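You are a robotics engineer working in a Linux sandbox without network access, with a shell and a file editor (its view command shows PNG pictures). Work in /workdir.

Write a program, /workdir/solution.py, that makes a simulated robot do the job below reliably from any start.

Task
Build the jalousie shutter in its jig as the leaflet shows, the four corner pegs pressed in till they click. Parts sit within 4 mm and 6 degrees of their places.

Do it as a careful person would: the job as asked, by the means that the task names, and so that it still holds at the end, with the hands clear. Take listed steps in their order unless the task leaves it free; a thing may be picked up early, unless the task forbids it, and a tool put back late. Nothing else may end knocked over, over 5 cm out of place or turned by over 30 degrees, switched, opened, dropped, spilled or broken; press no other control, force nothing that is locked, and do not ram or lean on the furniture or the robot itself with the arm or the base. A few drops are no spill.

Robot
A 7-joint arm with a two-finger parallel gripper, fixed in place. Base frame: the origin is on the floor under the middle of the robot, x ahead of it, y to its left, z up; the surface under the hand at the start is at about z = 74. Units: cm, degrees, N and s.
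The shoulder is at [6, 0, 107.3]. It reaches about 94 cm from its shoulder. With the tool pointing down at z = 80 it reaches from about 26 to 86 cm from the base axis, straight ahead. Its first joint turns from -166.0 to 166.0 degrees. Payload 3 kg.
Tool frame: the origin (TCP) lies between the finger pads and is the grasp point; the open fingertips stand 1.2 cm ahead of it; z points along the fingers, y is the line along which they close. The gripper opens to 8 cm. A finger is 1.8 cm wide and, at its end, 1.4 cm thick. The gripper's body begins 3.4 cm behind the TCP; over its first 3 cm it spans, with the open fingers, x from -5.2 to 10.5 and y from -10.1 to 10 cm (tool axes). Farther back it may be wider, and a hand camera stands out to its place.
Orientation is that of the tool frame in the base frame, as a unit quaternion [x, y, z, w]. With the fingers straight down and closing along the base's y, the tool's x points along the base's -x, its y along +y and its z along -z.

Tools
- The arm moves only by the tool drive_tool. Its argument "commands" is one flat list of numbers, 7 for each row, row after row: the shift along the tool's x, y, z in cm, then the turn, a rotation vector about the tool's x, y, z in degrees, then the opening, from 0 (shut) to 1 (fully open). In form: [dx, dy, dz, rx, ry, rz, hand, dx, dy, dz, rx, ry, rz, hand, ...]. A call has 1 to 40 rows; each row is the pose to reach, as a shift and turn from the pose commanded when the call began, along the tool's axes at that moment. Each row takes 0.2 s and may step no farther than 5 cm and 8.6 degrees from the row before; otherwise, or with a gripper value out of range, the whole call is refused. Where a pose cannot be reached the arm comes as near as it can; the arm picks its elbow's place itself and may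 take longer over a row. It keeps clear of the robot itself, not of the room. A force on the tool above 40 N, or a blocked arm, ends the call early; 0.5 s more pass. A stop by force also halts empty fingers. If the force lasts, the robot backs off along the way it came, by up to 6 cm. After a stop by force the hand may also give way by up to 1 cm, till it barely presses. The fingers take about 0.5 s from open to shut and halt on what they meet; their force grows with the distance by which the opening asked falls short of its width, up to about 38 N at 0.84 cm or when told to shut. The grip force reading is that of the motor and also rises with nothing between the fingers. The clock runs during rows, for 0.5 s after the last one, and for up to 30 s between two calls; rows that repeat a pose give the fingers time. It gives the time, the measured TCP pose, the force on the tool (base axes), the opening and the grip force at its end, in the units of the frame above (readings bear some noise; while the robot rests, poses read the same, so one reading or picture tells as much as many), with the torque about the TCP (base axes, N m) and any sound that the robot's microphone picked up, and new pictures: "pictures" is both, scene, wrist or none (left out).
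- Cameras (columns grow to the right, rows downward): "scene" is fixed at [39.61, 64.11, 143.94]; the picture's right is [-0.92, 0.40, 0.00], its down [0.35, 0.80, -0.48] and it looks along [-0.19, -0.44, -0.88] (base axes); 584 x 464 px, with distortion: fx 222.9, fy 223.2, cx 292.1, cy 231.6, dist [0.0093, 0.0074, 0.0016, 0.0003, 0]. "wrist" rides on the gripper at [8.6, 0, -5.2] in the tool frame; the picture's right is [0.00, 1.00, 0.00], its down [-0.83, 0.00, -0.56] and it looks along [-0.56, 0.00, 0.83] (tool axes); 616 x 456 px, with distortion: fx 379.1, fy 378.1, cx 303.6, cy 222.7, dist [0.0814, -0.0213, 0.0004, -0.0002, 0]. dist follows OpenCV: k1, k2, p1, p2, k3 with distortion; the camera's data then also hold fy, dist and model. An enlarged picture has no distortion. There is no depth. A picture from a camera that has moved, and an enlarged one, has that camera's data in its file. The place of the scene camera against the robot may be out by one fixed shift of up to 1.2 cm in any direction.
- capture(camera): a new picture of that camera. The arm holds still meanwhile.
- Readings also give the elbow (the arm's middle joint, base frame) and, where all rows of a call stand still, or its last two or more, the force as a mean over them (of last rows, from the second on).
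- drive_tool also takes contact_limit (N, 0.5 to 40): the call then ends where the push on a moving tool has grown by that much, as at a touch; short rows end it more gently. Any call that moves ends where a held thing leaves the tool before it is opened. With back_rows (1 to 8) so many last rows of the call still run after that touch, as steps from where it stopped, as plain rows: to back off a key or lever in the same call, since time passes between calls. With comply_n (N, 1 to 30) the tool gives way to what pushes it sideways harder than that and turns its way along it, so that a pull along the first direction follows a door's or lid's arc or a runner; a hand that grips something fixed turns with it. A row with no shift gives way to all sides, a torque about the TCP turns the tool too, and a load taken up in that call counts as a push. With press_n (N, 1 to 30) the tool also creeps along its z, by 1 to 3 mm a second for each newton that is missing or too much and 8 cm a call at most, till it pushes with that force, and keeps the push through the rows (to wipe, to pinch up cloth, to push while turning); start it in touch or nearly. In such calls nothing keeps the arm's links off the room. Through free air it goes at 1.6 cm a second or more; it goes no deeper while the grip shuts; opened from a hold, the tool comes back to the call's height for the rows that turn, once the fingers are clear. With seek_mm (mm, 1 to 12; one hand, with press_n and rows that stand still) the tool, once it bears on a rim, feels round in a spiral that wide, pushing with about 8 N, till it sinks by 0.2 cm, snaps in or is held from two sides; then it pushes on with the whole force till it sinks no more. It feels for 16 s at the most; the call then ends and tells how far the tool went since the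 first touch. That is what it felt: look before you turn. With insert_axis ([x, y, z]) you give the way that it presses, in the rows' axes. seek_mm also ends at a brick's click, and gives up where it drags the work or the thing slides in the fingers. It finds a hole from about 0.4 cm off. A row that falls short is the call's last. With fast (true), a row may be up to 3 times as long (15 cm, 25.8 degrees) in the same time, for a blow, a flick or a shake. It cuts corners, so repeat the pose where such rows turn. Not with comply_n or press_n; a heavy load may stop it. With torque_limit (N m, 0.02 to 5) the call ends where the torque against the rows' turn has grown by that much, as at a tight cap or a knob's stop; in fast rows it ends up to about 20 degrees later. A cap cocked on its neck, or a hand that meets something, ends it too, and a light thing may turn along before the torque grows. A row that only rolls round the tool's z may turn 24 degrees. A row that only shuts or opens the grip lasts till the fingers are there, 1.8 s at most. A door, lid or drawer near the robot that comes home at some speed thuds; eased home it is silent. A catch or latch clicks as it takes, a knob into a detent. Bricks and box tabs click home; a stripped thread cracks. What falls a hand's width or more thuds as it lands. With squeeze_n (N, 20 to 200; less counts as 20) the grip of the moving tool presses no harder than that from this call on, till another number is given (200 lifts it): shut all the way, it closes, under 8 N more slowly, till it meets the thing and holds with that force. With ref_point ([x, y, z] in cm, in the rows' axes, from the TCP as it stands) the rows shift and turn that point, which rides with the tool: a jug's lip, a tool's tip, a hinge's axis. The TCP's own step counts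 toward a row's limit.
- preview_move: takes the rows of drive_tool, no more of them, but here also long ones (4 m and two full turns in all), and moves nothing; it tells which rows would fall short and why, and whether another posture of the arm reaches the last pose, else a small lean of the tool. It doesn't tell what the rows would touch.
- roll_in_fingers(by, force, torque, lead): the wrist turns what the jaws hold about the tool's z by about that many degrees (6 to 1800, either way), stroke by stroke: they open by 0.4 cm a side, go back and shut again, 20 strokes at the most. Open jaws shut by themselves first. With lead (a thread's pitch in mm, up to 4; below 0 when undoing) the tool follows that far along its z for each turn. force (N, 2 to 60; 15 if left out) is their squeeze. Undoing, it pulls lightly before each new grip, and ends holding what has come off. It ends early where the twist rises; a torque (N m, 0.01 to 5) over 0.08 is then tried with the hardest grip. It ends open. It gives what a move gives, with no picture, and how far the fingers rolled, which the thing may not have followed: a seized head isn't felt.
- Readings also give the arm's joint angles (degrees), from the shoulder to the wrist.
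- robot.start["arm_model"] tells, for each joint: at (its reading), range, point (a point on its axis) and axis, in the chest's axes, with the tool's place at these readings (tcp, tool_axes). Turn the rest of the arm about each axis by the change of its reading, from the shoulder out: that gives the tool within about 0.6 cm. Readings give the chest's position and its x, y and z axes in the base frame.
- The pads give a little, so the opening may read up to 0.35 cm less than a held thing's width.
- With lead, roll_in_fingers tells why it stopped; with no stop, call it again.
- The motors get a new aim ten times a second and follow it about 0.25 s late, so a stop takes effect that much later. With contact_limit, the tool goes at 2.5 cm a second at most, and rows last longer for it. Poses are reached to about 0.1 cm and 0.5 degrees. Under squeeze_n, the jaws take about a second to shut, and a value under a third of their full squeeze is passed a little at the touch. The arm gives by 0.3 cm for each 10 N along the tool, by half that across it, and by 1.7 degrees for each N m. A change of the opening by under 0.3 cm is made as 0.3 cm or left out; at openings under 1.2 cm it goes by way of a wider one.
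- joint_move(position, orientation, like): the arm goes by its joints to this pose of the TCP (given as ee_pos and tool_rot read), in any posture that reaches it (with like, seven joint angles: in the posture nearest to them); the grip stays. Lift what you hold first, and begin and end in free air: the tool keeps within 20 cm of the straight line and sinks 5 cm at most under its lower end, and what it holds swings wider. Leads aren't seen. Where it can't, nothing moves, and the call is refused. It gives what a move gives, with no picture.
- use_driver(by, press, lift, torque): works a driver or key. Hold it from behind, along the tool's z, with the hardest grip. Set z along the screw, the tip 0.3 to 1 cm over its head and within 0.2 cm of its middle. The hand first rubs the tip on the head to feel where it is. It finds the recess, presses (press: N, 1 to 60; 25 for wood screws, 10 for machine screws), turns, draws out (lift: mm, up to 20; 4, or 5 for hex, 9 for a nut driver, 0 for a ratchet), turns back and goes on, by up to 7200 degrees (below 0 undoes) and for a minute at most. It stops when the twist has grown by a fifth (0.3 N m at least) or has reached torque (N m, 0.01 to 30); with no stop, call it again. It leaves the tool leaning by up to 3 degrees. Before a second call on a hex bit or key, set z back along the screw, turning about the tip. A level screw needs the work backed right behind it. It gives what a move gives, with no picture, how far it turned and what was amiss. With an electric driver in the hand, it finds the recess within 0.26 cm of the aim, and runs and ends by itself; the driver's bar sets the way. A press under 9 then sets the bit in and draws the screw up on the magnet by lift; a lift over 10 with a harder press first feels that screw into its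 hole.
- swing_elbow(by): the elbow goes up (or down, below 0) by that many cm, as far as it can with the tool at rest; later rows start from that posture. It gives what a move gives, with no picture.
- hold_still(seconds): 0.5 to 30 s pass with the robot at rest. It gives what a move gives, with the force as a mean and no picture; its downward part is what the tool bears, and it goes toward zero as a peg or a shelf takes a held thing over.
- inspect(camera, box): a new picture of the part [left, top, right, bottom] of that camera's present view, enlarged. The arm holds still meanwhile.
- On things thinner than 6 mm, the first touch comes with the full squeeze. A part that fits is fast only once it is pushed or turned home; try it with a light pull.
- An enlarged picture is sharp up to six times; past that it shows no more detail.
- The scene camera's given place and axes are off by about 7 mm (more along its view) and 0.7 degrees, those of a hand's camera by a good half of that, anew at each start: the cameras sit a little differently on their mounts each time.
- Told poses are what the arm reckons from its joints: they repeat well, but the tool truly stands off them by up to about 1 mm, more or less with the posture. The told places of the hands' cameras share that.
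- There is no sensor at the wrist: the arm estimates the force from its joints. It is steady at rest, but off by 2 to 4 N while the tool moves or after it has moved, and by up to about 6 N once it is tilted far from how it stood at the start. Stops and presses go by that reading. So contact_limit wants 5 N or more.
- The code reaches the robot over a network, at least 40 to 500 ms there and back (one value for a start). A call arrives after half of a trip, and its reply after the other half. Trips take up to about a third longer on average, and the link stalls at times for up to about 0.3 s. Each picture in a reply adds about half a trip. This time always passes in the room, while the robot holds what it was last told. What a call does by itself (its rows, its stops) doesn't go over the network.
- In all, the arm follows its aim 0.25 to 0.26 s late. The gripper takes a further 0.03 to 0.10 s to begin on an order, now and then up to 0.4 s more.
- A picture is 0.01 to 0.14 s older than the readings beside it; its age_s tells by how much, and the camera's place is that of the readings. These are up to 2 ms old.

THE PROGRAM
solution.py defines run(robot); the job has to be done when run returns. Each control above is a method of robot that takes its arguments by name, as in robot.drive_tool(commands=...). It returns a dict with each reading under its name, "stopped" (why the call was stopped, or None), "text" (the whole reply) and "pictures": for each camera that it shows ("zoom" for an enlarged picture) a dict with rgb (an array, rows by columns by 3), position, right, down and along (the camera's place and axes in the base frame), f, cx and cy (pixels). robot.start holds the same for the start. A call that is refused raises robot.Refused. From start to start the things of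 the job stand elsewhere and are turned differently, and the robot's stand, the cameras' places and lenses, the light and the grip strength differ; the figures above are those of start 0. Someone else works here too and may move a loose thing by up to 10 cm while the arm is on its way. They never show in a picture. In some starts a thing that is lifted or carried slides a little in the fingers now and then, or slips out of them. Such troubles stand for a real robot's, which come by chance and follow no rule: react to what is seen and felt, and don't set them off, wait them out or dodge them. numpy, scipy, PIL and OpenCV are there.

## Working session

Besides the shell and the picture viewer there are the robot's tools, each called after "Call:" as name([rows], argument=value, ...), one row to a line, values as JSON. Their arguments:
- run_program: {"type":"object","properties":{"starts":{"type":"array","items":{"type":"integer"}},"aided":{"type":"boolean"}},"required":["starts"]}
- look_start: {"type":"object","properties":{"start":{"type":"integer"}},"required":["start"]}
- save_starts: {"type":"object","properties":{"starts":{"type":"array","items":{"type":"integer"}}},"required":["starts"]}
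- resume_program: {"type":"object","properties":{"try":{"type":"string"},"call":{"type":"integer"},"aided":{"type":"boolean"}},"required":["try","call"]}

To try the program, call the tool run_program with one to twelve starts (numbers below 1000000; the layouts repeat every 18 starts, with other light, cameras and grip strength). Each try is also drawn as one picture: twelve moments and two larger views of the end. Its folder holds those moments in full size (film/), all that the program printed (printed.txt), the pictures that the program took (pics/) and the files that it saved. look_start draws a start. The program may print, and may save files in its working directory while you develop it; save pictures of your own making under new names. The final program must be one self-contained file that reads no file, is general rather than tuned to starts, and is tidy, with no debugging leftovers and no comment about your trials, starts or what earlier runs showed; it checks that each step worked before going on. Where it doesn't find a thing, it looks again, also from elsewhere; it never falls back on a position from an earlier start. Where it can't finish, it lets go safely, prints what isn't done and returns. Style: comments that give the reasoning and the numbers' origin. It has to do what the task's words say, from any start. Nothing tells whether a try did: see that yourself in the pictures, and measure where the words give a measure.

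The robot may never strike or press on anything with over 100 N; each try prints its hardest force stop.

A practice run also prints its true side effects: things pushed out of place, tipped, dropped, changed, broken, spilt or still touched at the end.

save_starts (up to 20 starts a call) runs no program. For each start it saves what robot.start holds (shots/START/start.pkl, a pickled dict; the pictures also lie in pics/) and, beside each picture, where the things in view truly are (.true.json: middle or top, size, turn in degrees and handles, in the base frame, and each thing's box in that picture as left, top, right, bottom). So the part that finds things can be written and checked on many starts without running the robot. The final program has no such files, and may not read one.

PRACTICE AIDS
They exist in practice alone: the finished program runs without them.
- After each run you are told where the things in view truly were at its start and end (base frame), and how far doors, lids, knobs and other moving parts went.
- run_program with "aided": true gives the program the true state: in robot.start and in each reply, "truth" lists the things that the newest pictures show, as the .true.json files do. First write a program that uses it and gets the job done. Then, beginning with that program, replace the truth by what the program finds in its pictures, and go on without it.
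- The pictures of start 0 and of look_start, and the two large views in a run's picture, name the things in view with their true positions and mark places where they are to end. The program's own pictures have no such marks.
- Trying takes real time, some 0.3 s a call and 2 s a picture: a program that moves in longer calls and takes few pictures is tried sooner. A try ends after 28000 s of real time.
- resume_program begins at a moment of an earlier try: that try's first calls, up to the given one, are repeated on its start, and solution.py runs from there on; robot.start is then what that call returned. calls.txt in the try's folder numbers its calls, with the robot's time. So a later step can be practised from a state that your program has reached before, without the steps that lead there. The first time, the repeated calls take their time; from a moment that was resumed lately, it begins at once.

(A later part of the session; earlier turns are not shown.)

View /workdir/v/m0.png

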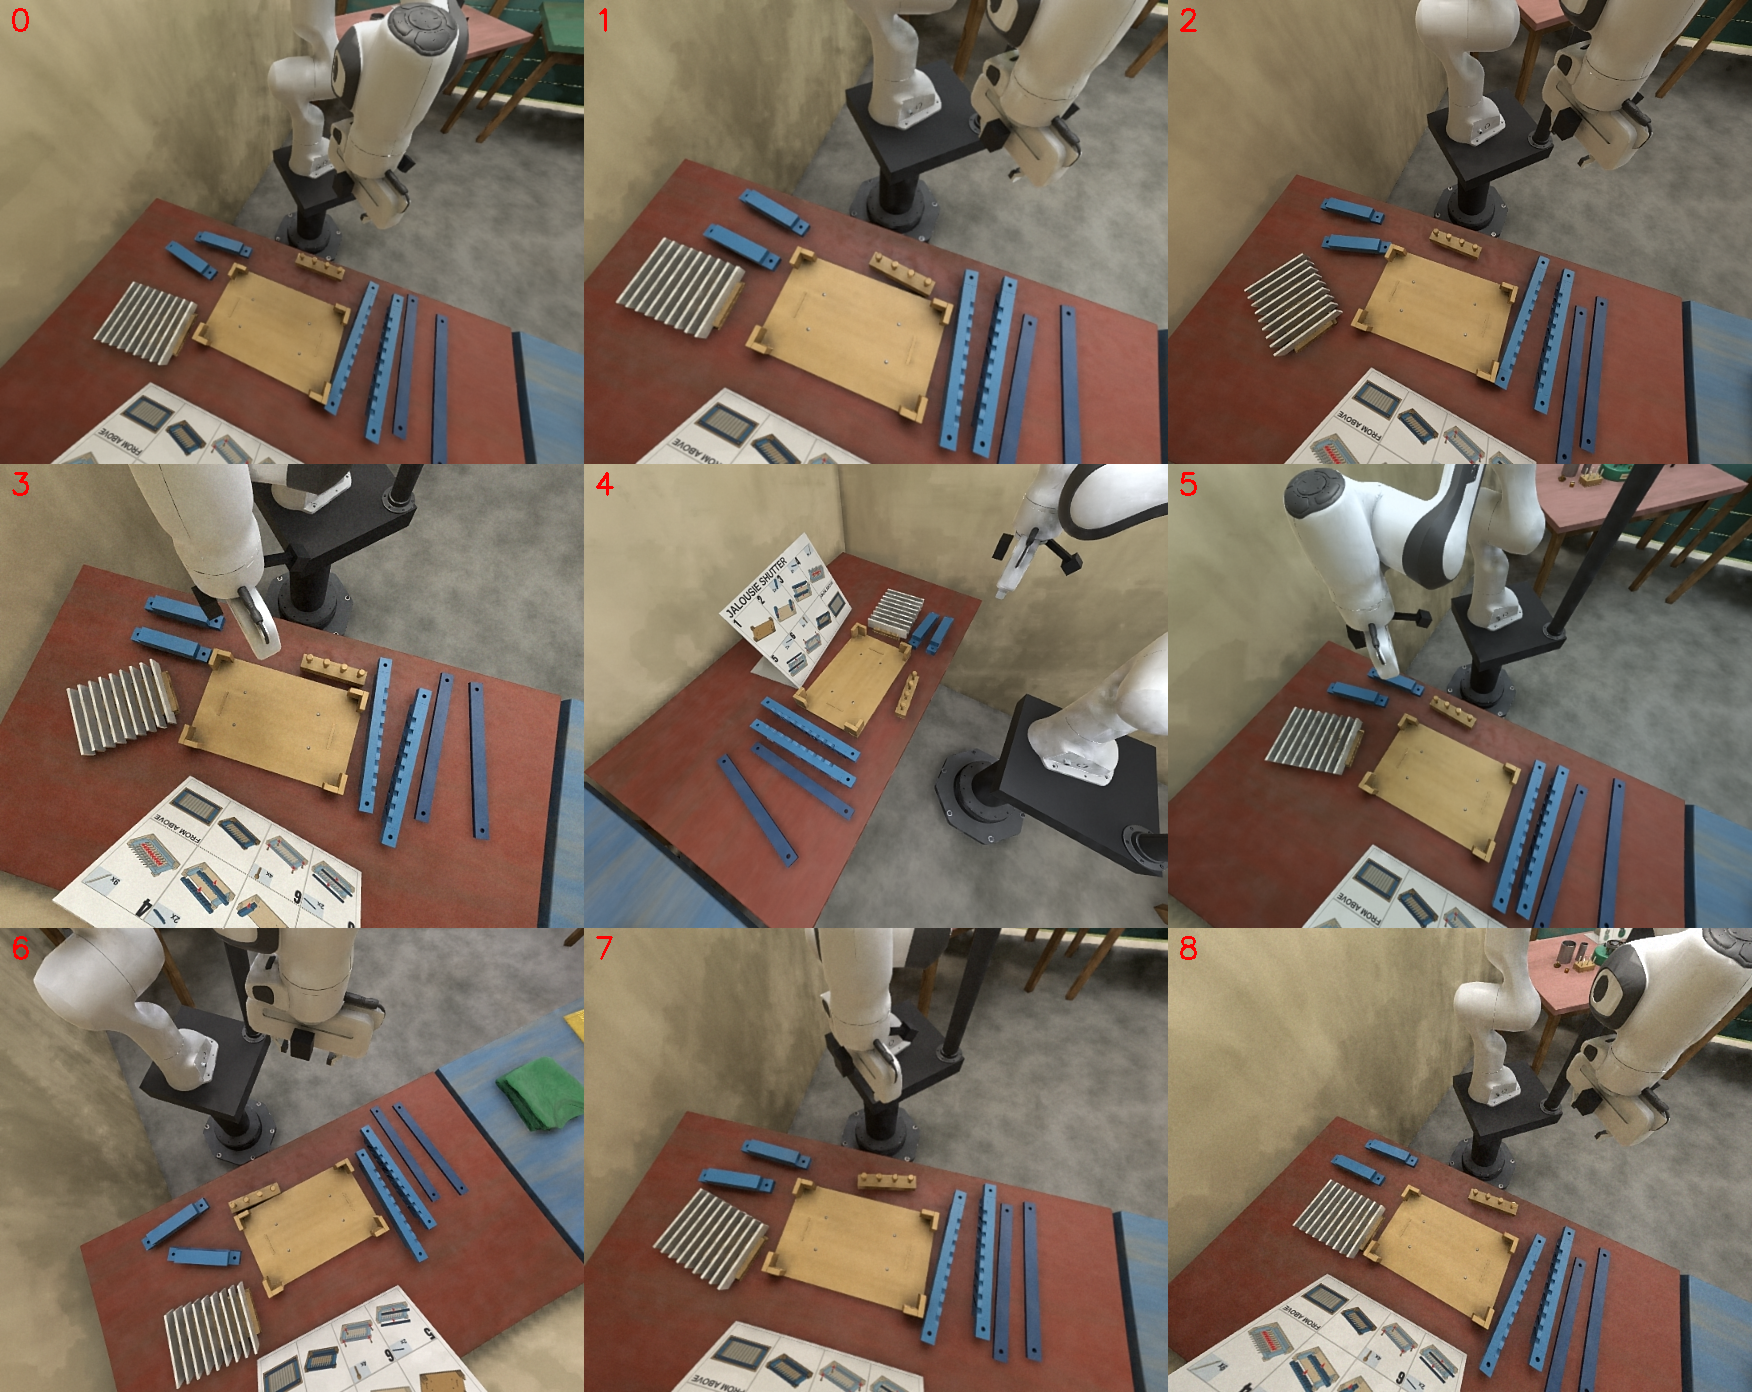

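View /workdir/v/m1.png

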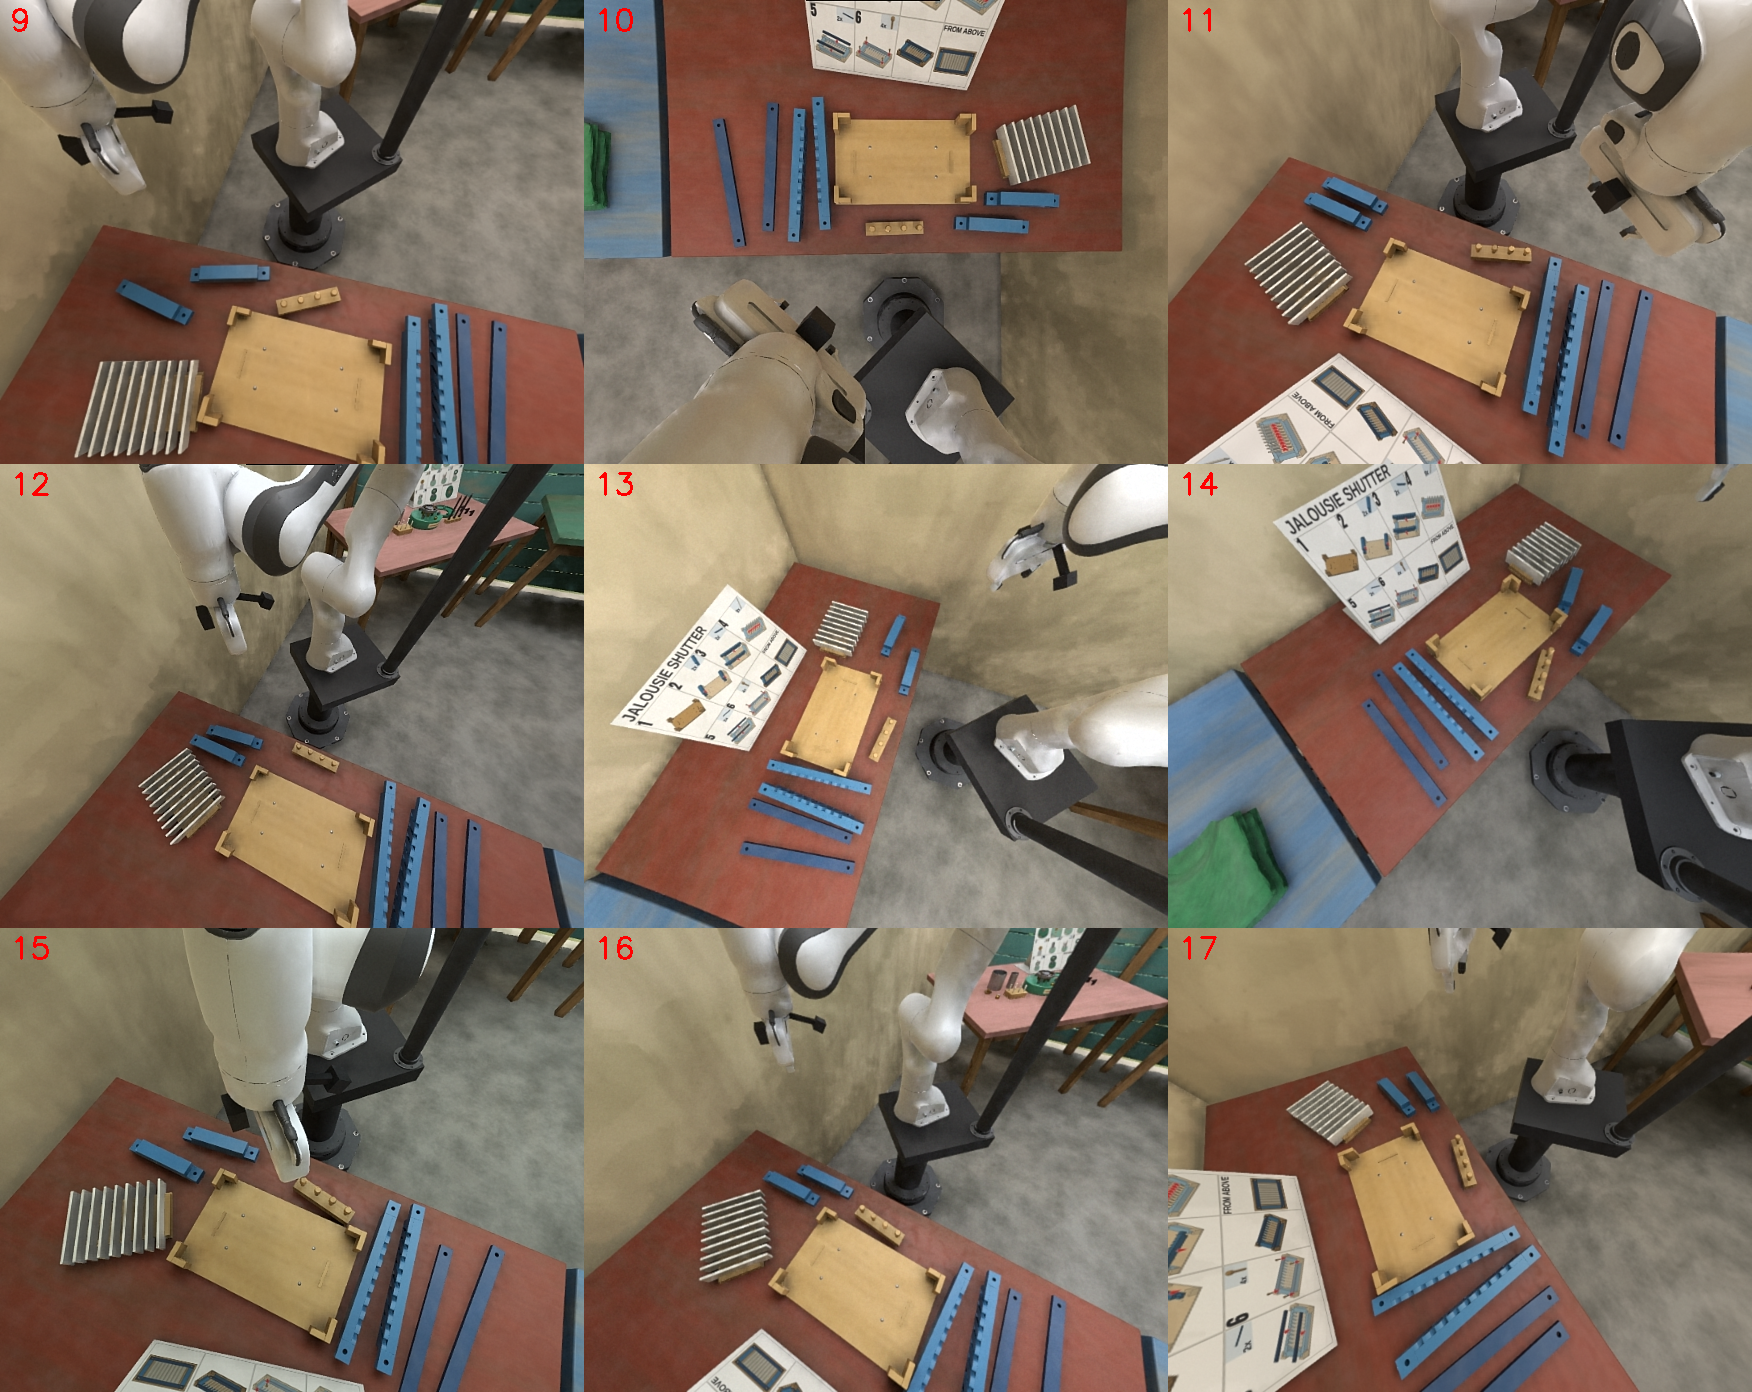

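```bash
cd /workdir; python3 -c "
import pickle, numpy as np, cv2, json
for i in range(18):
    d=json.load(open(f'shots/{i}/pics/000_scene.true.json'))
    print(i)
    for n in ['short blue rail','slotted blue stile','dark blue cover strip','white slat','corner peg']:
        ts=[t for t in d['things'] if t['name']==n]
        if n=='white slat': ts=[ts[0],ts[-1]]
        print('   ',n,[(t['centre'][0],t['centre'][1],t['yaw'],round(float(np.hypot(t['centre'][0]-6,t['centre'][1])))) for t in ts])
"
cat > solution.py <<'E'
import numpy as np, cv2
def run(robot):
    r=robot.inspect(camera='scene',box=[125,60,275,230])
    r=robot.inspect(camera='scene',box=[150,85,225,165])
    r=robot.inspect(camera='scene',box=[190,80,265,160])
    r=robot.inspect(camera='scene',box=[170,140,245,220])
    r=robot.inspect(camera='scene',box=[200,110,275,190])
    print(r['text'])
    print({k:v for k,v in r['pictures']['zoom'].items() if k!='rgb'}, r['pictures']['zoom']['rgb'].shape)
E
```

```text
0
    short blue rail [(48.1, 24.7, 48.0, 49), (59.2, 26.0, 34.0, 59)]
    slotted blue stile [(22.6, 67.0, 39.0, 69), (17.3, 73.8, 44.0, 75)]
    dark blue cover strip [(11.3, 76.0, 46.0, 76), (7.2, 83.8, 47.0, 84)]
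    white slat [(65.4, 46.8, -41.0, 76), (80.0, 34.2, -41.0, 82)]
    corner peg [(17.5, 49.0, -45.0, 50)]
1
    short blue rail [(49.0, 21.2, 35.0, 48), (58.6, 27.2, 40.0, 59)]
    slotted blue stile [(22.7, 68.3, 51.0, 70), (16.7, 72.4, 46.0, 73)]
    dark blue cover strip [(16.5, 80.7, 45.0, 81), (5.9, 83.8, 52.0, 84)]
    white slat [(65.2, 38.8, -45.0, 71), (78.8, 25.2, -45.0, 77)]
    corner peg [(22.8, 53.6, -52.0, 56)]
2
    short blue rail [(53.7, 17.0, 49.0, 51), (55.5, 28.7, 59.0, 57)]
    slotted blue stile [(21.9, 66.8, 39.0, 69), (17.0, 73.7, 43.0, 75)]
    dark blue cover strip [(18.1, 83.9, 46.0, 85), (11.7, 84.2, 45.0, 84)]
    white slat [(72.1, 46.9, -77.0, 81), (76.5, 28.2, -77.0, 76)]
    corner peg [(25.3, 45.5, -48.0, 49)]
3
    short blue rail [(49.0, 20.6, 46.0, 48), (55.2, 26.9, 45.0, 56)]
    slotted blue stile [(22.7, 68.1, 51.0, 70), (20.4, 77.1, 44.0, 78)]
    dark blue cover strip [(11.8, 76.9, 46.0, 77), (4.9, 83.6, 56.0, 84)]
    white slat [(61.1, 37.3, -7.0, 67), (80.2, 34.9, -7.0, 82)]
    corner peg [(19.5, 55.5, -45.0, 57)]
4
    short blue rail [(50.9, -22.5, 1.0, 50), (57.3, -21.6, -4.0, 56)]
    slotted blue stile [(69.9, 33.4, -1.0, 72), (67.3, 40.1, 0.0, 73)]
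    dark blue cover strip [(64.0, 45.7, -2.0, 74), (69.9, 56.4, -16.0, 85)]
    white slat [(69.2, -13.5, -84.0, 65), (71.1, -32.6, -84.0, 73)]
    corner peg [(49.2, 14.3, -81.0, 46)]
5
    short blue rail [(46.8, 20.4, 49.0, 46), (59.5, 21.4, 56.0, 58)]
    slotted blue stile [(25.3, 72.3, 46.0, 75), (20.4, 75.2, 44.0, 77)]
    dark blue cover strip [(17.4, 80.7, 41.0, 82), (5.2, 83.9, 47.0, 84)]
    white slat [(63.7, 37.9, -30.0, 69), (80.4, 28.5, -30.0, 80)]
    corner peg [(28.1, 41.9, -50.0, 47)]
6
    short blue rail [(53.0, 18.2, 54.0, 50), (58.6, 29.5, 14.0, 60)]
    slotted blue stile [(28.5, 75.1, 44.0, 78), (20.0, 75.4, 47.0, 77)]
    dark blue cover strip [(11.4, 77.1, 46.0, 77), (7.4, 84.2, 48.0, 84)]
    white slat [(68.1, 46.3, -52.0, 77), (79.8, 31.1, -52.0, 80)]
    corner peg [(35.3, 42.2, -49.0, 51)]
7
    short blue rail [(48.9, 22.9, 43.0, 49), (60.9, 24.8, 50.0, 60)]
    slotted blue stile [(24.6, 69.3, 40.0, 72), (15.7, 73.1, 47.0, 74)]
    dark blue cover strip [(14.3, 79.1, 45.0, 80), (8.5, 82.0, 47.0, 82)]
    white slat [(64.8, 44.6, -58.0, 74), (75.0, 28.3, -58.0, 75)]
    corner peg [(21.3, 49.3, -33.0, 52)]
8
    short blue rail [(49.5, 18.8, 48.0, 47), (61.6, 21.7, 46.0, 60)]
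    slotted blue stile [(26.4, 72.3, 39.0, 75), (16.4, 74.0, 44.0, 75)]
    dark blue cover strip [(16.8, 82.2, 44.0, 83), (8.3, 82.6, 46.0, 83)]
    white slat [(60.6, 43.7, -44.0, 70), (74.4, 30.3, -44.0, 75)]
    corner peg [(17.6, 51.0, -39.0, 52)]
9
    short blue rail [(43.3, 26.2, 59.0, 46), (62.1, 22.3, 35.0, 60)]
    slotted blue stile [(23.1, 70.9, 47.0, 73), (15.5, 72.4, 48.0, 73)]
    dark blue cover strip [(11.7, 76.9, 46.0, 77), (7.1, 81.2, 39.0, 81)]
    white slat [(62.7, 46.5, -32.0, 73), (79.0, 36.4, -32.0, 82)]
    corner peg [(24.4, 44.4, -20.0, 48)]
10
    short blue rail [(45.7, 25.9, 41.0, 47), (56.6, 24.8, 43.0, 56)]
    slotted blue stile [(24.9, 69.6, 48.0, 72), (18.3, 72.0, 42.0, 73)]
    dark blue cover strip [(14.9, 79.3, 42.0, 80), (4.3, 83.9, 54.0, 84)]
    white slat [(61.6, 36.3, -30.0, 66), (78.2, 26.7, -30.0, 77)]
    corner peg [(22.1, 48.5, -44.0, 51)]
11
    short blue rail [(51.9, 16.2, 41.0, 49), (57.5, 19.3, 42.0, 55)]
    slotted blue stile [(20.7, 68.0, 50.0, 70), (18.8, 76.2, 47.0, 77)]
    dark blue cover strip [(11.5, 77.2, 45.0, 77), (5.1, 82.2, 41.0, 82)]
    white slat [(65.8, 41.7, -68.0, 73), (73.1, 24.0, -68.0, 71)]
    corner peg [(16.1, 51.0, -28.0, 52)]
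12
    short blue rail [(50.7, 21.7, 52.0, 50), (57.1, 23.9, 45.0, 56)]
    slotted blue stile [(20.8, 66.7, 49.0, 68), (16.4, 72.3, 40.0, 73)]
    dark blue cover strip [(11.9, 78.5, 45.0, 79), (5.8, 82.2, 40.0, 82)]
    white slat [(65.2, 41.7, -67.0, 72), (72.6, 23.9, -67.0, 71)]
    corner peg [(23.5, 42.9, -48.0, 46)]
13
    short blue rail [(44.0, 23.0, 46.0, 44), (61.0, 21.0, 40.0, 59)]
    slotted blue stile [(23.9, 67.9, 51.0, 70), (17.0, 73.4, 44.0, 74)]
    dark blue cover strip [(14.9, 78.5, 46.0, 79), (6.3, 82.2, 54.0, 82)]
    white slat [(65.5, 46.1, -45.0, 75), (79.0, 32.5, -45.0, 80)]
    corner peg [(21.8, 48.9, -53.0, 51)]
14
    short blue rail [(44.2, 25.4, 53.0, 46), (59.1, 30.3, 69.0, 61)]
    slotted blue stile [(22.1, 68.7, 46.0, 71), (17.3, 72.1, 44.0, 73)]
    dark blue cover strip [(15.6, 80.0, 40.0, 81), (6.8, 80.7, 43.0, 81)]
    white slat [(67.4, 45.0, -45.0, 76), (80.9, 31.4, -45.0, 81)]
    corner peg [(22.7, 44.9, -20.0, 48)]
15
    short blue rail [(44.5, 26.2, 51.0, 47), (58.4, 25.9, 43.0, 58)]
    slotted blue stile [(22.7, 67.8, 44.0, 70), (17.0, 71.3, 48.0, 72)]
    dark blue cover strip [(15.7, 80.5, 43.0, 81), (6.2, 83.2, 36.0, 83)]
    white slat [(61.7, 39.4, -12.0, 68), (80.5, 35.6, -12.0, 83)]
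    corner peg [(22.2, 54.2, -56.0, 57)]
16
    short blue rail [(45.1, 24.0, 47.0, 46), (55.8, 23.6, 47.0, 55)]
    slotted blue stile [(25.9, 70.0, 39.0, 73), (18.6, 75.3, 49.0, 76)]
    dark blue cover strip [(15.1, 79.6, 45.0, 80), (5.9, 83.5, 44.0, 84)]
    white slat [(70.0, 43.7, -85.0, 77), (71.8, 24.6, -85.0, 70)]
    corner peg [(28.2, 47.2, -51.0, 52)]
17
    short blue rail [(50.5, 17.8, 49.0, 48), (58.3, 23.1, 57.0, 57)]
    slotted blue stile [(23.6, 67.3, 41.0, 70), (16.9, 71.9, 50.0, 73)]
    dark blue cover strip [(12.1, 78.0, 47.0, 78), (9.8, 83.7, 47.0, 84)]
    white slat [(65.2, 39.2, -18.0, 71), (83.5, 33.4, -18.0, 84)]
    corner peg [(25.1, 46.4, -58.0, 50)]
```

Call:
run_program(starts=[4])

```text
start 4: the program ran to its end; ended at 1 s after 5 calls; force stops 0; side effects: none; picture: runs/003_start4/film.png
truly, at the start (base frame, cm): short blue rail middle [50.9, -22.5, 75.9], turned 1.0 degrees; slotted blue stile middle [69.9, 33.4, 75.9], turned -1.0 degrees; dark blue cover strip middle [64.0, 45.7, 74.5], turned -2.0 degrees; short blue rail middle [57.3, -21.6, 75.9], turned -4.0 degrees; slotted blue stile middle [67.3, 40.1, 75.9], turned 0.0 degrees; dark blue cover strip middle [69.9, 56.4, 74.5], turned -16.0 degrees; white slat middle [69.2, -13.5, 76.7], turned -84.0 degrees; white slat middle [69.5, -15.9, 76.7], turned -84.0 degrees; white slat middle [69.7, -18.3, 76.7], turned -84.0 degrees; white slat middle [69.9, -20.7, 76.7], turned -84.0 degrees; white slat middle [70.2, -23.1, 76.7], turned -84.0 degrees; white slat middle [70.4, -25.5, 76.7], turned -84.0 degrees; white slat middle [70.6, -27.9, 76.7], turned -84.0 degrees; white slat middle [70.9, -30.3, 76.7], turned -84.0 degrees; white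 slat middle [71.1, -32.6, 76.7], turned -84.0 degrees; corner peg middle [49.2, 14.3, 77.3], turned -81.0 degrees
truly, at the end (base frame, cm): short blue rail middle [50.9, -22.5, 75.9], turned 1.0 degrees; slotted blue stile middle [69.9, 33.4, 75.9], turned -1.0 degrees; dark blue cover strip middle [64.0, 45.7, 74.5], turned -2.0 degrees; short blue rail middle [57.3, -21.6, 75.9], turned -4.0 degrees; slotted blue stile middle [67.3, 40.1, 75.9], turned 0.0 degrees; dark blue cover strip middle [69.9, 56.4, 74.5], turned -16.0 degrees; white slat middle [69.2, -13.5, 76.7], turned -84.0 degrees; white slat middle [69.5, -15.9, 76.7], turned -84.0 degrees; white slat middle [69.7, -18.3, 76.7], turned -84.0 degrees; white slat middle [69.9, -20.7, 76.7], turned -84.0 degrees; white slat middle [70.2, -23.1, 76.7], turned -84.0 degrees; white slat middle [70.4, -25.5, 76.7], turned -84.0 degrees; white slat middle [70.6, -27.9, 76.7], turned -84.0 degrees; white slat middle [70.9, -30.3, 76.7], turned -84.0 degrees; white slat middle [71.1, -32.6, 76.7], turned -84.0 degrees; corner peg middle [49.2, 14.3, 77.3], turned -81.0 degrees
5.79 times; it has an f, cx and cy of its own
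{'position': array([ 40.5 ,  49.12, 143.96]), 'right': array([-0.8713, -0.4907,  0.    ]), 'down': array([-0.4248,  0.7544, -0.5005]), 'along': array([ 0.2456, -0.4361, -0.8657]), 'f': 1405.6, 'cx': 607.6, 'cy': 702.2, 'age_s': 0.07} (462, 584, 3)
```

```bash
cd /workdir; ls -R runs/003_start4; cat runs/003_start4/printed.txt runs/003_start4/calls.txt; python3 -c "
import cv2,glob,numpy as np
fs=sorted(glob.glob('runs/003_start4/pics/*zoom*.png'))
print(fs)
ims=[cv2.imread(f) for f in fs]
print([i.shape for i in ims])
ims=[cv2.resize(i,(876,693),interpolation=cv2.INTER_CUBIC) for i in ims[1:]]
cv2.imwrite('v/a.png',np.vstack([np.hstack(ims[:2]),np.hstack(ims[2:4])]))
"
```

```text
runs/003_start4:
calls.txt
film
film.png
pics
printed.txt
solution.py

runs/003_start4/film:
00_0s.png
01_0s.png
02_0s.png
03_0s.png
04_0s.png
05_0s.png
06_1s.png
07_1s.png
08_1s.png
09_1s.png
10_1s.png
11_1s.png

runs/003_start4/pics:
000_scene.json
000_scene.png
000_wrist.json
000_wrist.png
001_zoom.json
001_zoom.png
002_zoom.json
002_zoom.png
003_zoom.json
003_zoom.png
004_zoom.json
004_zoom.png
005_zoom.json
005_zoom.png
5.79 times; it has an f, cx and cy of its own
{'position': array([ 40.5 ,  49.12, 143.96]), 'right': array([-0.8713, -0.4907,  0.    ]), 'down': array([-0.4248,  0.7544, -0.5005]), 'along': array([ 0.2456, -0.4361, -0.8657]), 'f': 1405.6, 'cx': 607.6, 'cy': 702.2, 'age_s': 0.07} (462, 584, 3)
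1 0.1 s inspect
2 0.3 s inspect
3 0.6 s inspect
4 0.8 s inspect
5 1.0 s inspect
['runs/003_start4/pics/001_zoom.png', 'runs/003_start4/pics/002_zoom.png', 'runs/003_start4/pics/003_zoom.png', 'runs/003_start4/pics/004_zoom.png', 'runs/003_start4/pics/005_zoom.png']
[(462, 584, 3), (462, 584, 3), (462, 584, 3), (462, 584, 3), (462, 584, 3)]
```

View /workdir/v/a.png

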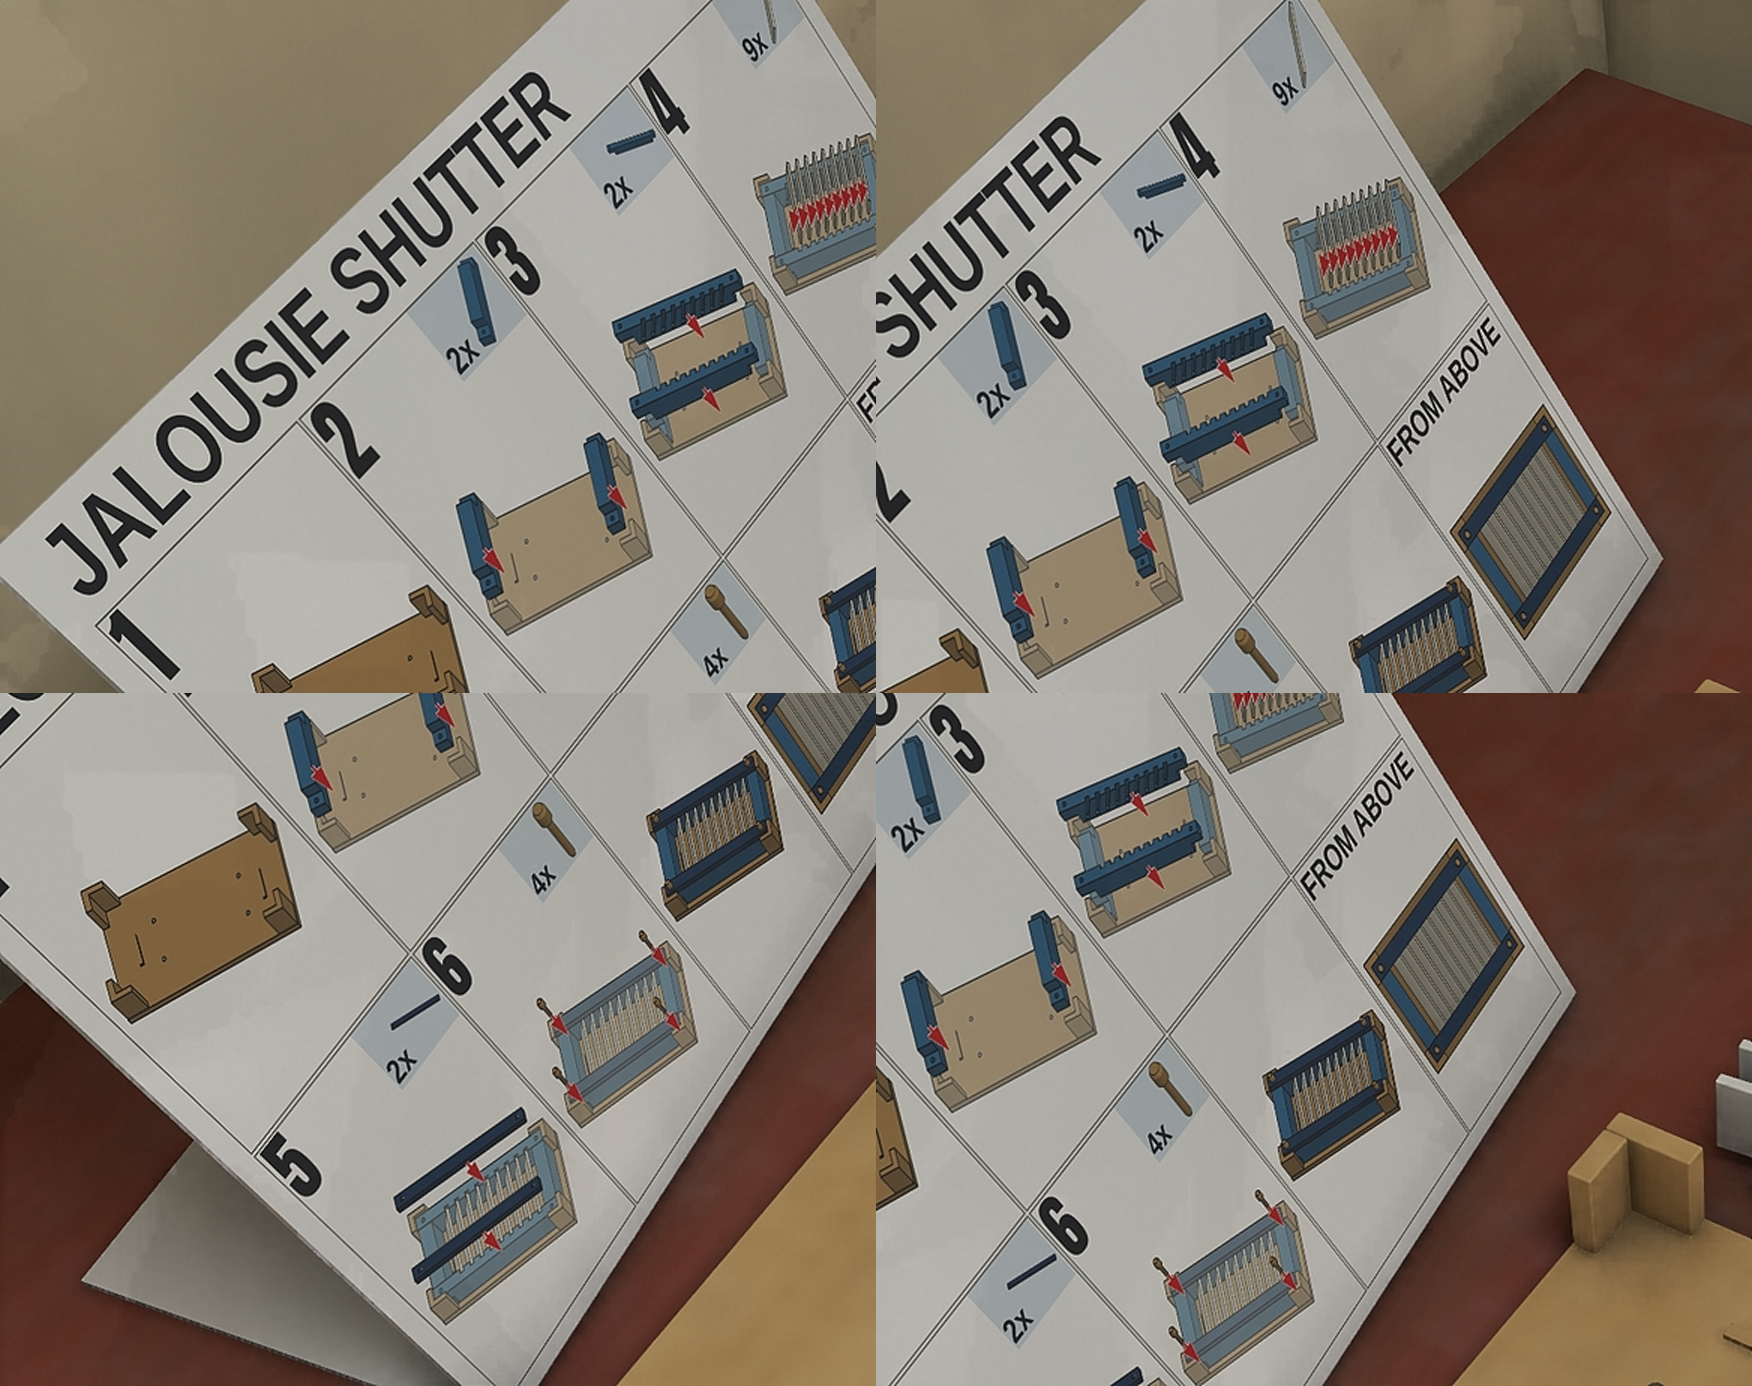

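```bash
cd /workdir; mkdir -p dev; cat > dev/vis.py <<'E'
import numpy as np, cv2, json, pickle, glob
def load(path):
    p=json.load(open(path.replace('.png','.json')))
    p={k:(np.array(v,float) if isinstance(v,list) else v) for k,v in p.items()}
    p['rgb']=cv2.imread(path)[:,:,::-1].copy()
    return p
def proj(p,X):
    X=np.asarray(X,float); d=X-p['position']
    z=d@p['along']; x=d@p['right']/z; y=d@p['down']/z
    if 'dist' in p:
        k1,k2,p1,p2,k3=p['dist']; r2=x*x+y*y; g=1+k1*r2+k2*r2*r2+k3*r2**3
        x,y=x*g+2*p1*x*y+p2*(r2+2*x*x), y*g+p1*(r2+2*y*y)+2*p2*x*y
    return np.stack([p['cx']+p['f']*x,p['cy']+p.get('fy',p['f'])*y],-1)
def ray(p,uv):
    uv=np.asarray(uv,float)
    K=np.array([[p['f'],0,p['cx']],[0,p.get('fy',p['f']),p['cy']],[0,0,1]])
    n=cv2.undistortPoints(uv.reshape(-1,1,2),K,np.array(p.get('dist',np.zeros(5)),float)).reshape(uv.shape)
    return n[...,:1]*p['right']+n[...,1:]*p['down']+p['along']
def hit(p,uv,z):
    d=ray(p,uv); t=(z-p['position'][2])/d[...,2]
    return p['position']+t[...,None]*d
def ortho(p,c,yaw,w,h,z,s):
    a=np.radians(yaw); ex=np.array([np.cos(a),np.sin(a),0]); ey=np.array([-np.sin(a),np.cos(a),0])
    u=(np.arange(int(w*s))-w*s/2)/s; v=-(np.arange(int(h*s))-h*s/2)/s
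    X=np.array([c[0],c[1],z])+u[None,:,None]*ex+v[:,None,None]*ey
    m=proj(p,X).astype(np.float32)
    return cv2.remap(p['rgb'],m[...,0],m[...,1],cv2.INTER_CUBIC)
def save(n,im): cv2.imwrite(n,np.ascontiguousarray(im[:,:,::-1]))
def grid(ims,n,size=None):
    if size: ims=[cv2.resize(i,size,interpolation=cv2.INTER_CUBIC) for i in ims]
    ims=list(ims)
    while len(ims)%n: ims.append(np.zeros_like(ims[0]))
    return np.vstack([np.hstack(ims[i:i+n]) for i in range(0,len(ims),n)])
E
python3 -c "
import sys; sys.path.insert(0,'dev')
from vis import *
s=pickle.load(open('shots/4/start.pkl','rb'))
p=s['pictures']['scene']
im=ortho(p,(75,10),-90,120,80,74.5,12)
for y in range(-50,71,10):
    u=int(720-(y-10)*12); cv2.line(im,(u,0),(u,960),(255,255,0),1); cv2.putText(im,str(y),(u,20),0,0.6,(255,255,255),2)
for x in range(40,116,10):
    v=int(480-(x-75)*12); cv2.line(im,(0,v),(1440,v),(255,255,0),1); cv2.putText(im,str(x),(0,v),0,0.6,(255,255,255),2)
save('v/a.png',im)
"
```

```text
(no output)
```

View /workdir/v/a.png

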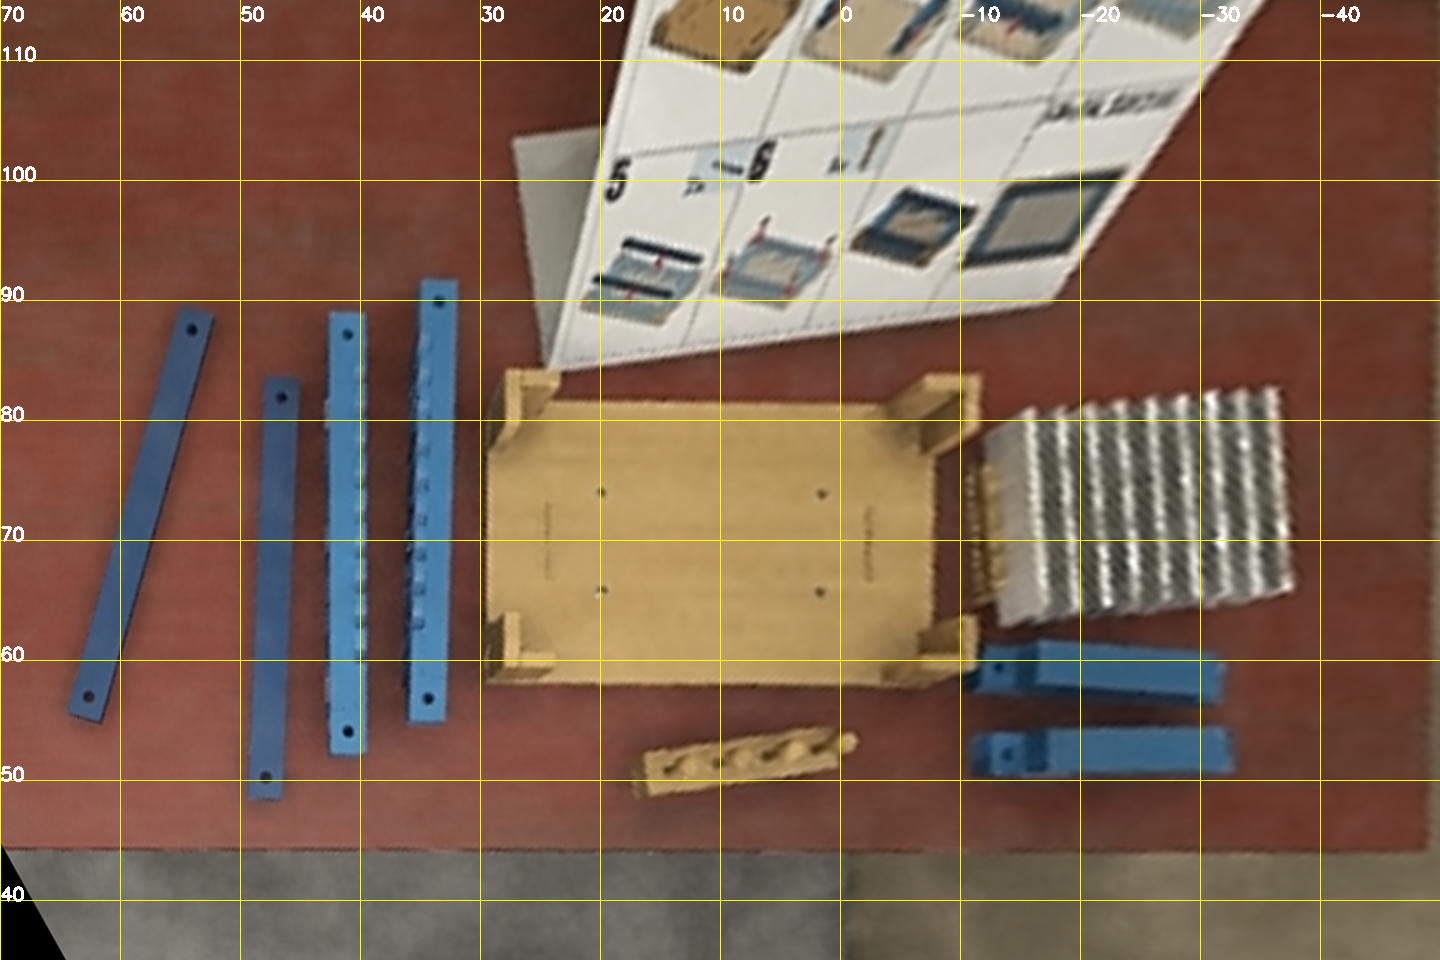

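```bash
cd /workdir; cat > dev/mot0.py <<'E'
import numpy as np, cv2
from scipy.spatial.transform import Rotation as Rot
CAM=np.array([8.6,0,-5.2]); ALONG=np.array([-0.5646,0,0.8254])
def down(yaw,pitch=0,roll=0):
    # yaw: heading of tool's -x (the way the camera looks)
    return Rot.from_euler('z',yaw,degrees=True)*Rot.from_quat([0,1,0,0])*Rot.from_euler('yx',[pitch,roll],degrees=True)
class Arm:
    def __init__(s,robot):
        s.r=robot; s.last=robot.start; s.sync(); s.hand=1.0
    def sync(s):
        s.p=np.array(s.last['ee_pos'],float); s.R=Rot.from_quat(s.last['tool_rot'])
    def go(s,p,R=None,step=4.0,ang=8.0,hold=1,hand=None,**kw):
        p=np.array(p,float); R=s.R if R is None else R
        if hand is not None: s.hand=hand
        d=s.R.inv().apply(p-s.p); rv=(s.R.inv()*R).as_rotvec(degrees=True)
        n=max(1,int(np.ceil(max(np.linalg.norm(d)/step,np.linalg.norm(rv)/ang))))
        if n+hold>40:
            s.go(s.p+(p-s.p)/2,s.R*Rot.from_rotvec(rv/2,degrees=True),step,ang,0)
            return s.go(p,R,step,ang,hold,**kw)
        rows=[list(d*min(1,(i+1)/n))+list(rv*min(1,(i+1)/n))+[s.hand] for i in range(n+hold)]
        s.last=s.r.drive_tool(commands=[float(x) for r in rows for x in r],**kw)
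        s.p=p; s.R=R
        e=np.array(s.last['ee_pos'])-p; er=(Rot.from_quat(s.last['tool_rot'])*R.inv()).as_rotvec(degrees=True)
        print('go',p.round(2),'err',e.round(2),er.round(2),'F',s.last['force'],s.last['stopped'],s.last['joint angles'],'t',s.last['time_s'])
        if s.last['stopped']: print(s.last['text']); s.sync()
        return s.last
    def look(s,X,R,dist,**kw):
        p=np.array(X,float)-R.apply(ALONG)*dist-R.apply(CAM)
        return s.go(p,R,**kw)
    def zoom(s,k,u=303.6,v=222.7):
        return s.r.inspect(camera='wrist',box=[u-308/k,v-228/k,u+308/k,v+228/k])
E
cat dev/mot0.py > solution.py; cat >> solution.py <<'E'
def run(robot):
    a=Arm(robot)
    a.go([45,10,105],down(0),pictures='wrist')
    print(a.last['text'])
    a.go([55,4,110],down(0,-20),pictures='wrist')
    for u in (150,300,450):
        for v in (100,220): a.zoom(3.5,u,v)
    a.look([70,10.5,75],down(0,25),40,pictures='wrist')
    a.look([60,26,76],down(0,20),30,pictures='wrist'); a.zoom(3)
    a.look([70,37,76],down(0,25),35,pictures='wrist'); a.zoom(3)
    a.look([62,37,76],down(90),30,pictures='wrist'); a.zoom(3)
    a.look([62,37,76],down(90,-20),30,pictures='wrist'); a.zoom(3)
    a.look([62,37,76],down(-90,-20),30,pictures='wrist'); a.zoom(3)
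    a.look([50,8,77],down(0,0),28,pictures='wrist'); a.zoom(2.5)
    a.look([54,-22,77],down(0,0),30,pictures='wrist'); a.zoom(2)
    a.look([70,-23,77],down(0,0),30,pictures='wrist'); a.zoom(2)
    a.look([70,-23,77],down(0,25),32,pictures='wrist'); a.zoom(2)
    a.look([70,-15,77],down(-90,0),32,pictures='wrist'); a.zoom(2)
E
```

```text
(no output)
```

Call:
run_program(starts=[4], aided=true)

```text
start 4: the program ran to its end; ended at 39 s after 29 calls; force stops 0; side effects: none; picture: runs/004_start4/film.png
truly, at the start (base frame, cm): short blue rail middle [50.9, -22.5, 75.9], turned 1.0 degrees; slotted blue stile middle [69.9, 33.4, 75.9], turned -1.0 degrees; dark blue cover strip middle [64.0, 45.7, 74.5], turned -2.0 degrees; short blue rail middle [57.3, -21.6, 75.9], turned -4.0 degrees; slotted blue stile middle [67.3, 40.1, 75.9], turned 0.0 degrees; dark blue cover strip middle [69.9, 56.4, 74.5], turned -16.0 degrees; white slat middle [69.2, -13.5, 76.7], turned -84.0 degrees; white slat middle [69.5, -15.9, 76.7], turned -84.0 degrees; white slat middle [69.7, -18.3, 76.7], turned -84.0 degrees; white slat middle [69.9, -20.7, 76.7], turned -84.0 degrees; white slat middle [70.2, -23.1, 76.7], turned -84.0 degrees; white slat middle [70.4, -25.5, 76.7], turned -84.0 degrees; white slat middle [70.6, -27.9, 76.7], turned -84.0 degrees; white slat middle [70.9, -30.3, 76.7], turned -84.0 degrees; white slat middle [71.1, -32.6, 76.7], turned -84.0 degrees; corner peg middle [49.2, 14.3, 77.3], turned -81.0 degrees
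truly, at the end (base frame, cm): short blue rail middle [50.9, -22.5, 75.9], turned 1.0 degrees; slotted blue stile middle [69.9, 33.4, 75.9], turned -1.0 degrees; dark blue cover strip middle [64.0, 45.7, 74.5], turned -2.0 degrees; short blue rail middle [57.3, -21.6, 75.9], turned -4.0 degrees; slotted blue stile middle [67.3, 40.1, 75.9], turned 0.0 degrees; dark blue cover strip middle [69.9, 56.4, 74.5], turned -16.0 degrees; white slat middle [69.2, -13.5, 76.7], turned -84.0 degrees; white slat middle [69.5, -15.9, 76.7], turned -84.0 degrees; white slat middle [69.7, -18.3, 76.7], turned -84.0 degrees; white slat middle [69.9, -20.7, 76.7], turned -84.0 degrees; white slat middle [70.2, -23.1, 76.7], turned -84.0 degrees; white slat middle [70.4, -25.5, 76.7], turned -84.0 degrees; white slat middle [70.6, -27.9, 76.7], turned -84.0 degrees; white slat middle [70.9, -30.3, 76.7], turned -84.0 degrees; white slat middle [71.1, -32.6, 76.7], turned -84.0 degrees; corner peg middle [49.2, 14.3, 77.3], turned -81.0 degrees
go [ 45.  10. 105.] err [0.   0.09 0.04] [0. 0. 0.] F [-0.3, -1.5, -2.5] None [-5.3, -25.3, 19.0, 146.5, 9.4, 58.0, 7.0] t 2.0
time_s: 2.0
ee_pos: [45.0, 10.09, 105.04]
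tool_rot: [0.0, 1.0, 0.0, 0.0]
force: [-0.3, -1.5, -2.5]
torque: [0.02, 0.16, 0.06]
opening: 7.99
grip_force: 0.0
joint angles: [-5.3, -25.3, 19.0, 146.5, 9.4, 58.0, 7.0]
elbow: [-0.2, 3.29, 139.21]
joints allow a turn about the tool's z of: [150.0, -230.0]
chest position: [-0.0, -0.02, 107.32]
chest axes: [[1.0, 0.0001, 0.0], [-0.0001, 1.0, 0.0], [0.0, 0.0, 1.0]]
go [ 55.   4. 110.] err [ 0.05 -0.01  0.04] [-0.13  0.19  0.09] F [-0.5, -0.3, -1.0] None [-9.8, -20.6, 14.4, 141.8, 5.5, 38.5, 0.8] t 3.7
go [ 69.08  10.5  106.12] err [ 0.04 -0.01 -0.03] [ 0.09  0.07 -0.14] F [-1.2, -1.0, -1.0] None [-3.1, 37.4, 17.6, 64.7, -4.9, 103.8, 13.3] t 7.4
go [58.86 26.   97.23] err [-0.04  0.05  0.01] [ 0.23  0.15 -0.04] F [-1.4, -2.7, -3.8] None [2.3, 25.3, 24.7, 99.0, -1.3, 75.9, 27.1] t 9.5
go [ 69.9   37.   102.19] err [-2.17 -2.22 -1.  ] [ 0.06 -1.35 -0.25] F [-0.3, -1.8, -1.0] None [18.4, 59.8, 21.9, 34.2, -6.2, 108.3, 32.5] t 11.8
go [62.   28.66 95.56] err [-2.03 -2.22 -1.12] [-0.08 -1.22 -0.16] F [-1.2, -0.2, -1.0] None [-10.3, 21.6, 38.5, 115.2, -18.8, 48.1, -51.0] t 15.4
go [62.   22.47 91.53] err [-2.   -2.24 -1.08] [ 0.04 -0.96 -0.17] F [0.3, 0.3, -0.5] None [-31.3, 24.7, 48.9, 126.8, 1.7, 30.4, -77.5] t 17.2
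go [62.   51.53 91.53] err [-1.95 -2.25 -1.18] [-0.11 -1.08 -0.06] F [-0.8, 1.0, -1.0] None [75.9, 73.1, -65.6, 54.8, 43.6, 89.6, 118.7] t 23.8
go [42.79  8.   94.91] err [-2.08 -2.2  -1.49] [ 0.11 -1.26  0.11] F [-0.8, 0.2, -1.5] None [136.8, 35.9, -120.4, 161.4, 43.9, 46.6, -21.9] t 27.4
go [ 45.66 -22.    96.56] err [-2.15 -2.18 -1.41] [ 0.11 -1.26  0.  ] F [-2.3, -0.5, -1.7] None [100.1, 10.1, -132.3, 146.4, 12.7, 40.2, -42.3] t 30.9
go [ 61.66 -23.    96.56] err [-2.09 -2.2  -1.18] [ 0.   -0.92 -0.11] F [-0.7, 0.4, -0.9] None [108.9, -22.0, -131.7, 116.6, -21.1, 49.4, -11.0] t 33.1
go [ 70.38 -23.   100.23] err [-2.13 -2.22 -0.91] [ 0.11 -0.87 -0.02] F [-1.4, -0.9, -2.2] None [137.5, -50.2, -139.7, 61.2, -33.4, 102.1, -7.1] t 35.2
go [70.   -5.53 98.21] err [-2.13 -2.19 -0.98] [ 0.24 -1.05 -0.16] F [0.4, -2.2, -3.8] None [133.7, -24.2, -137.2, 108.8, -19.8, 53.6, 95.9] t 38.8
```

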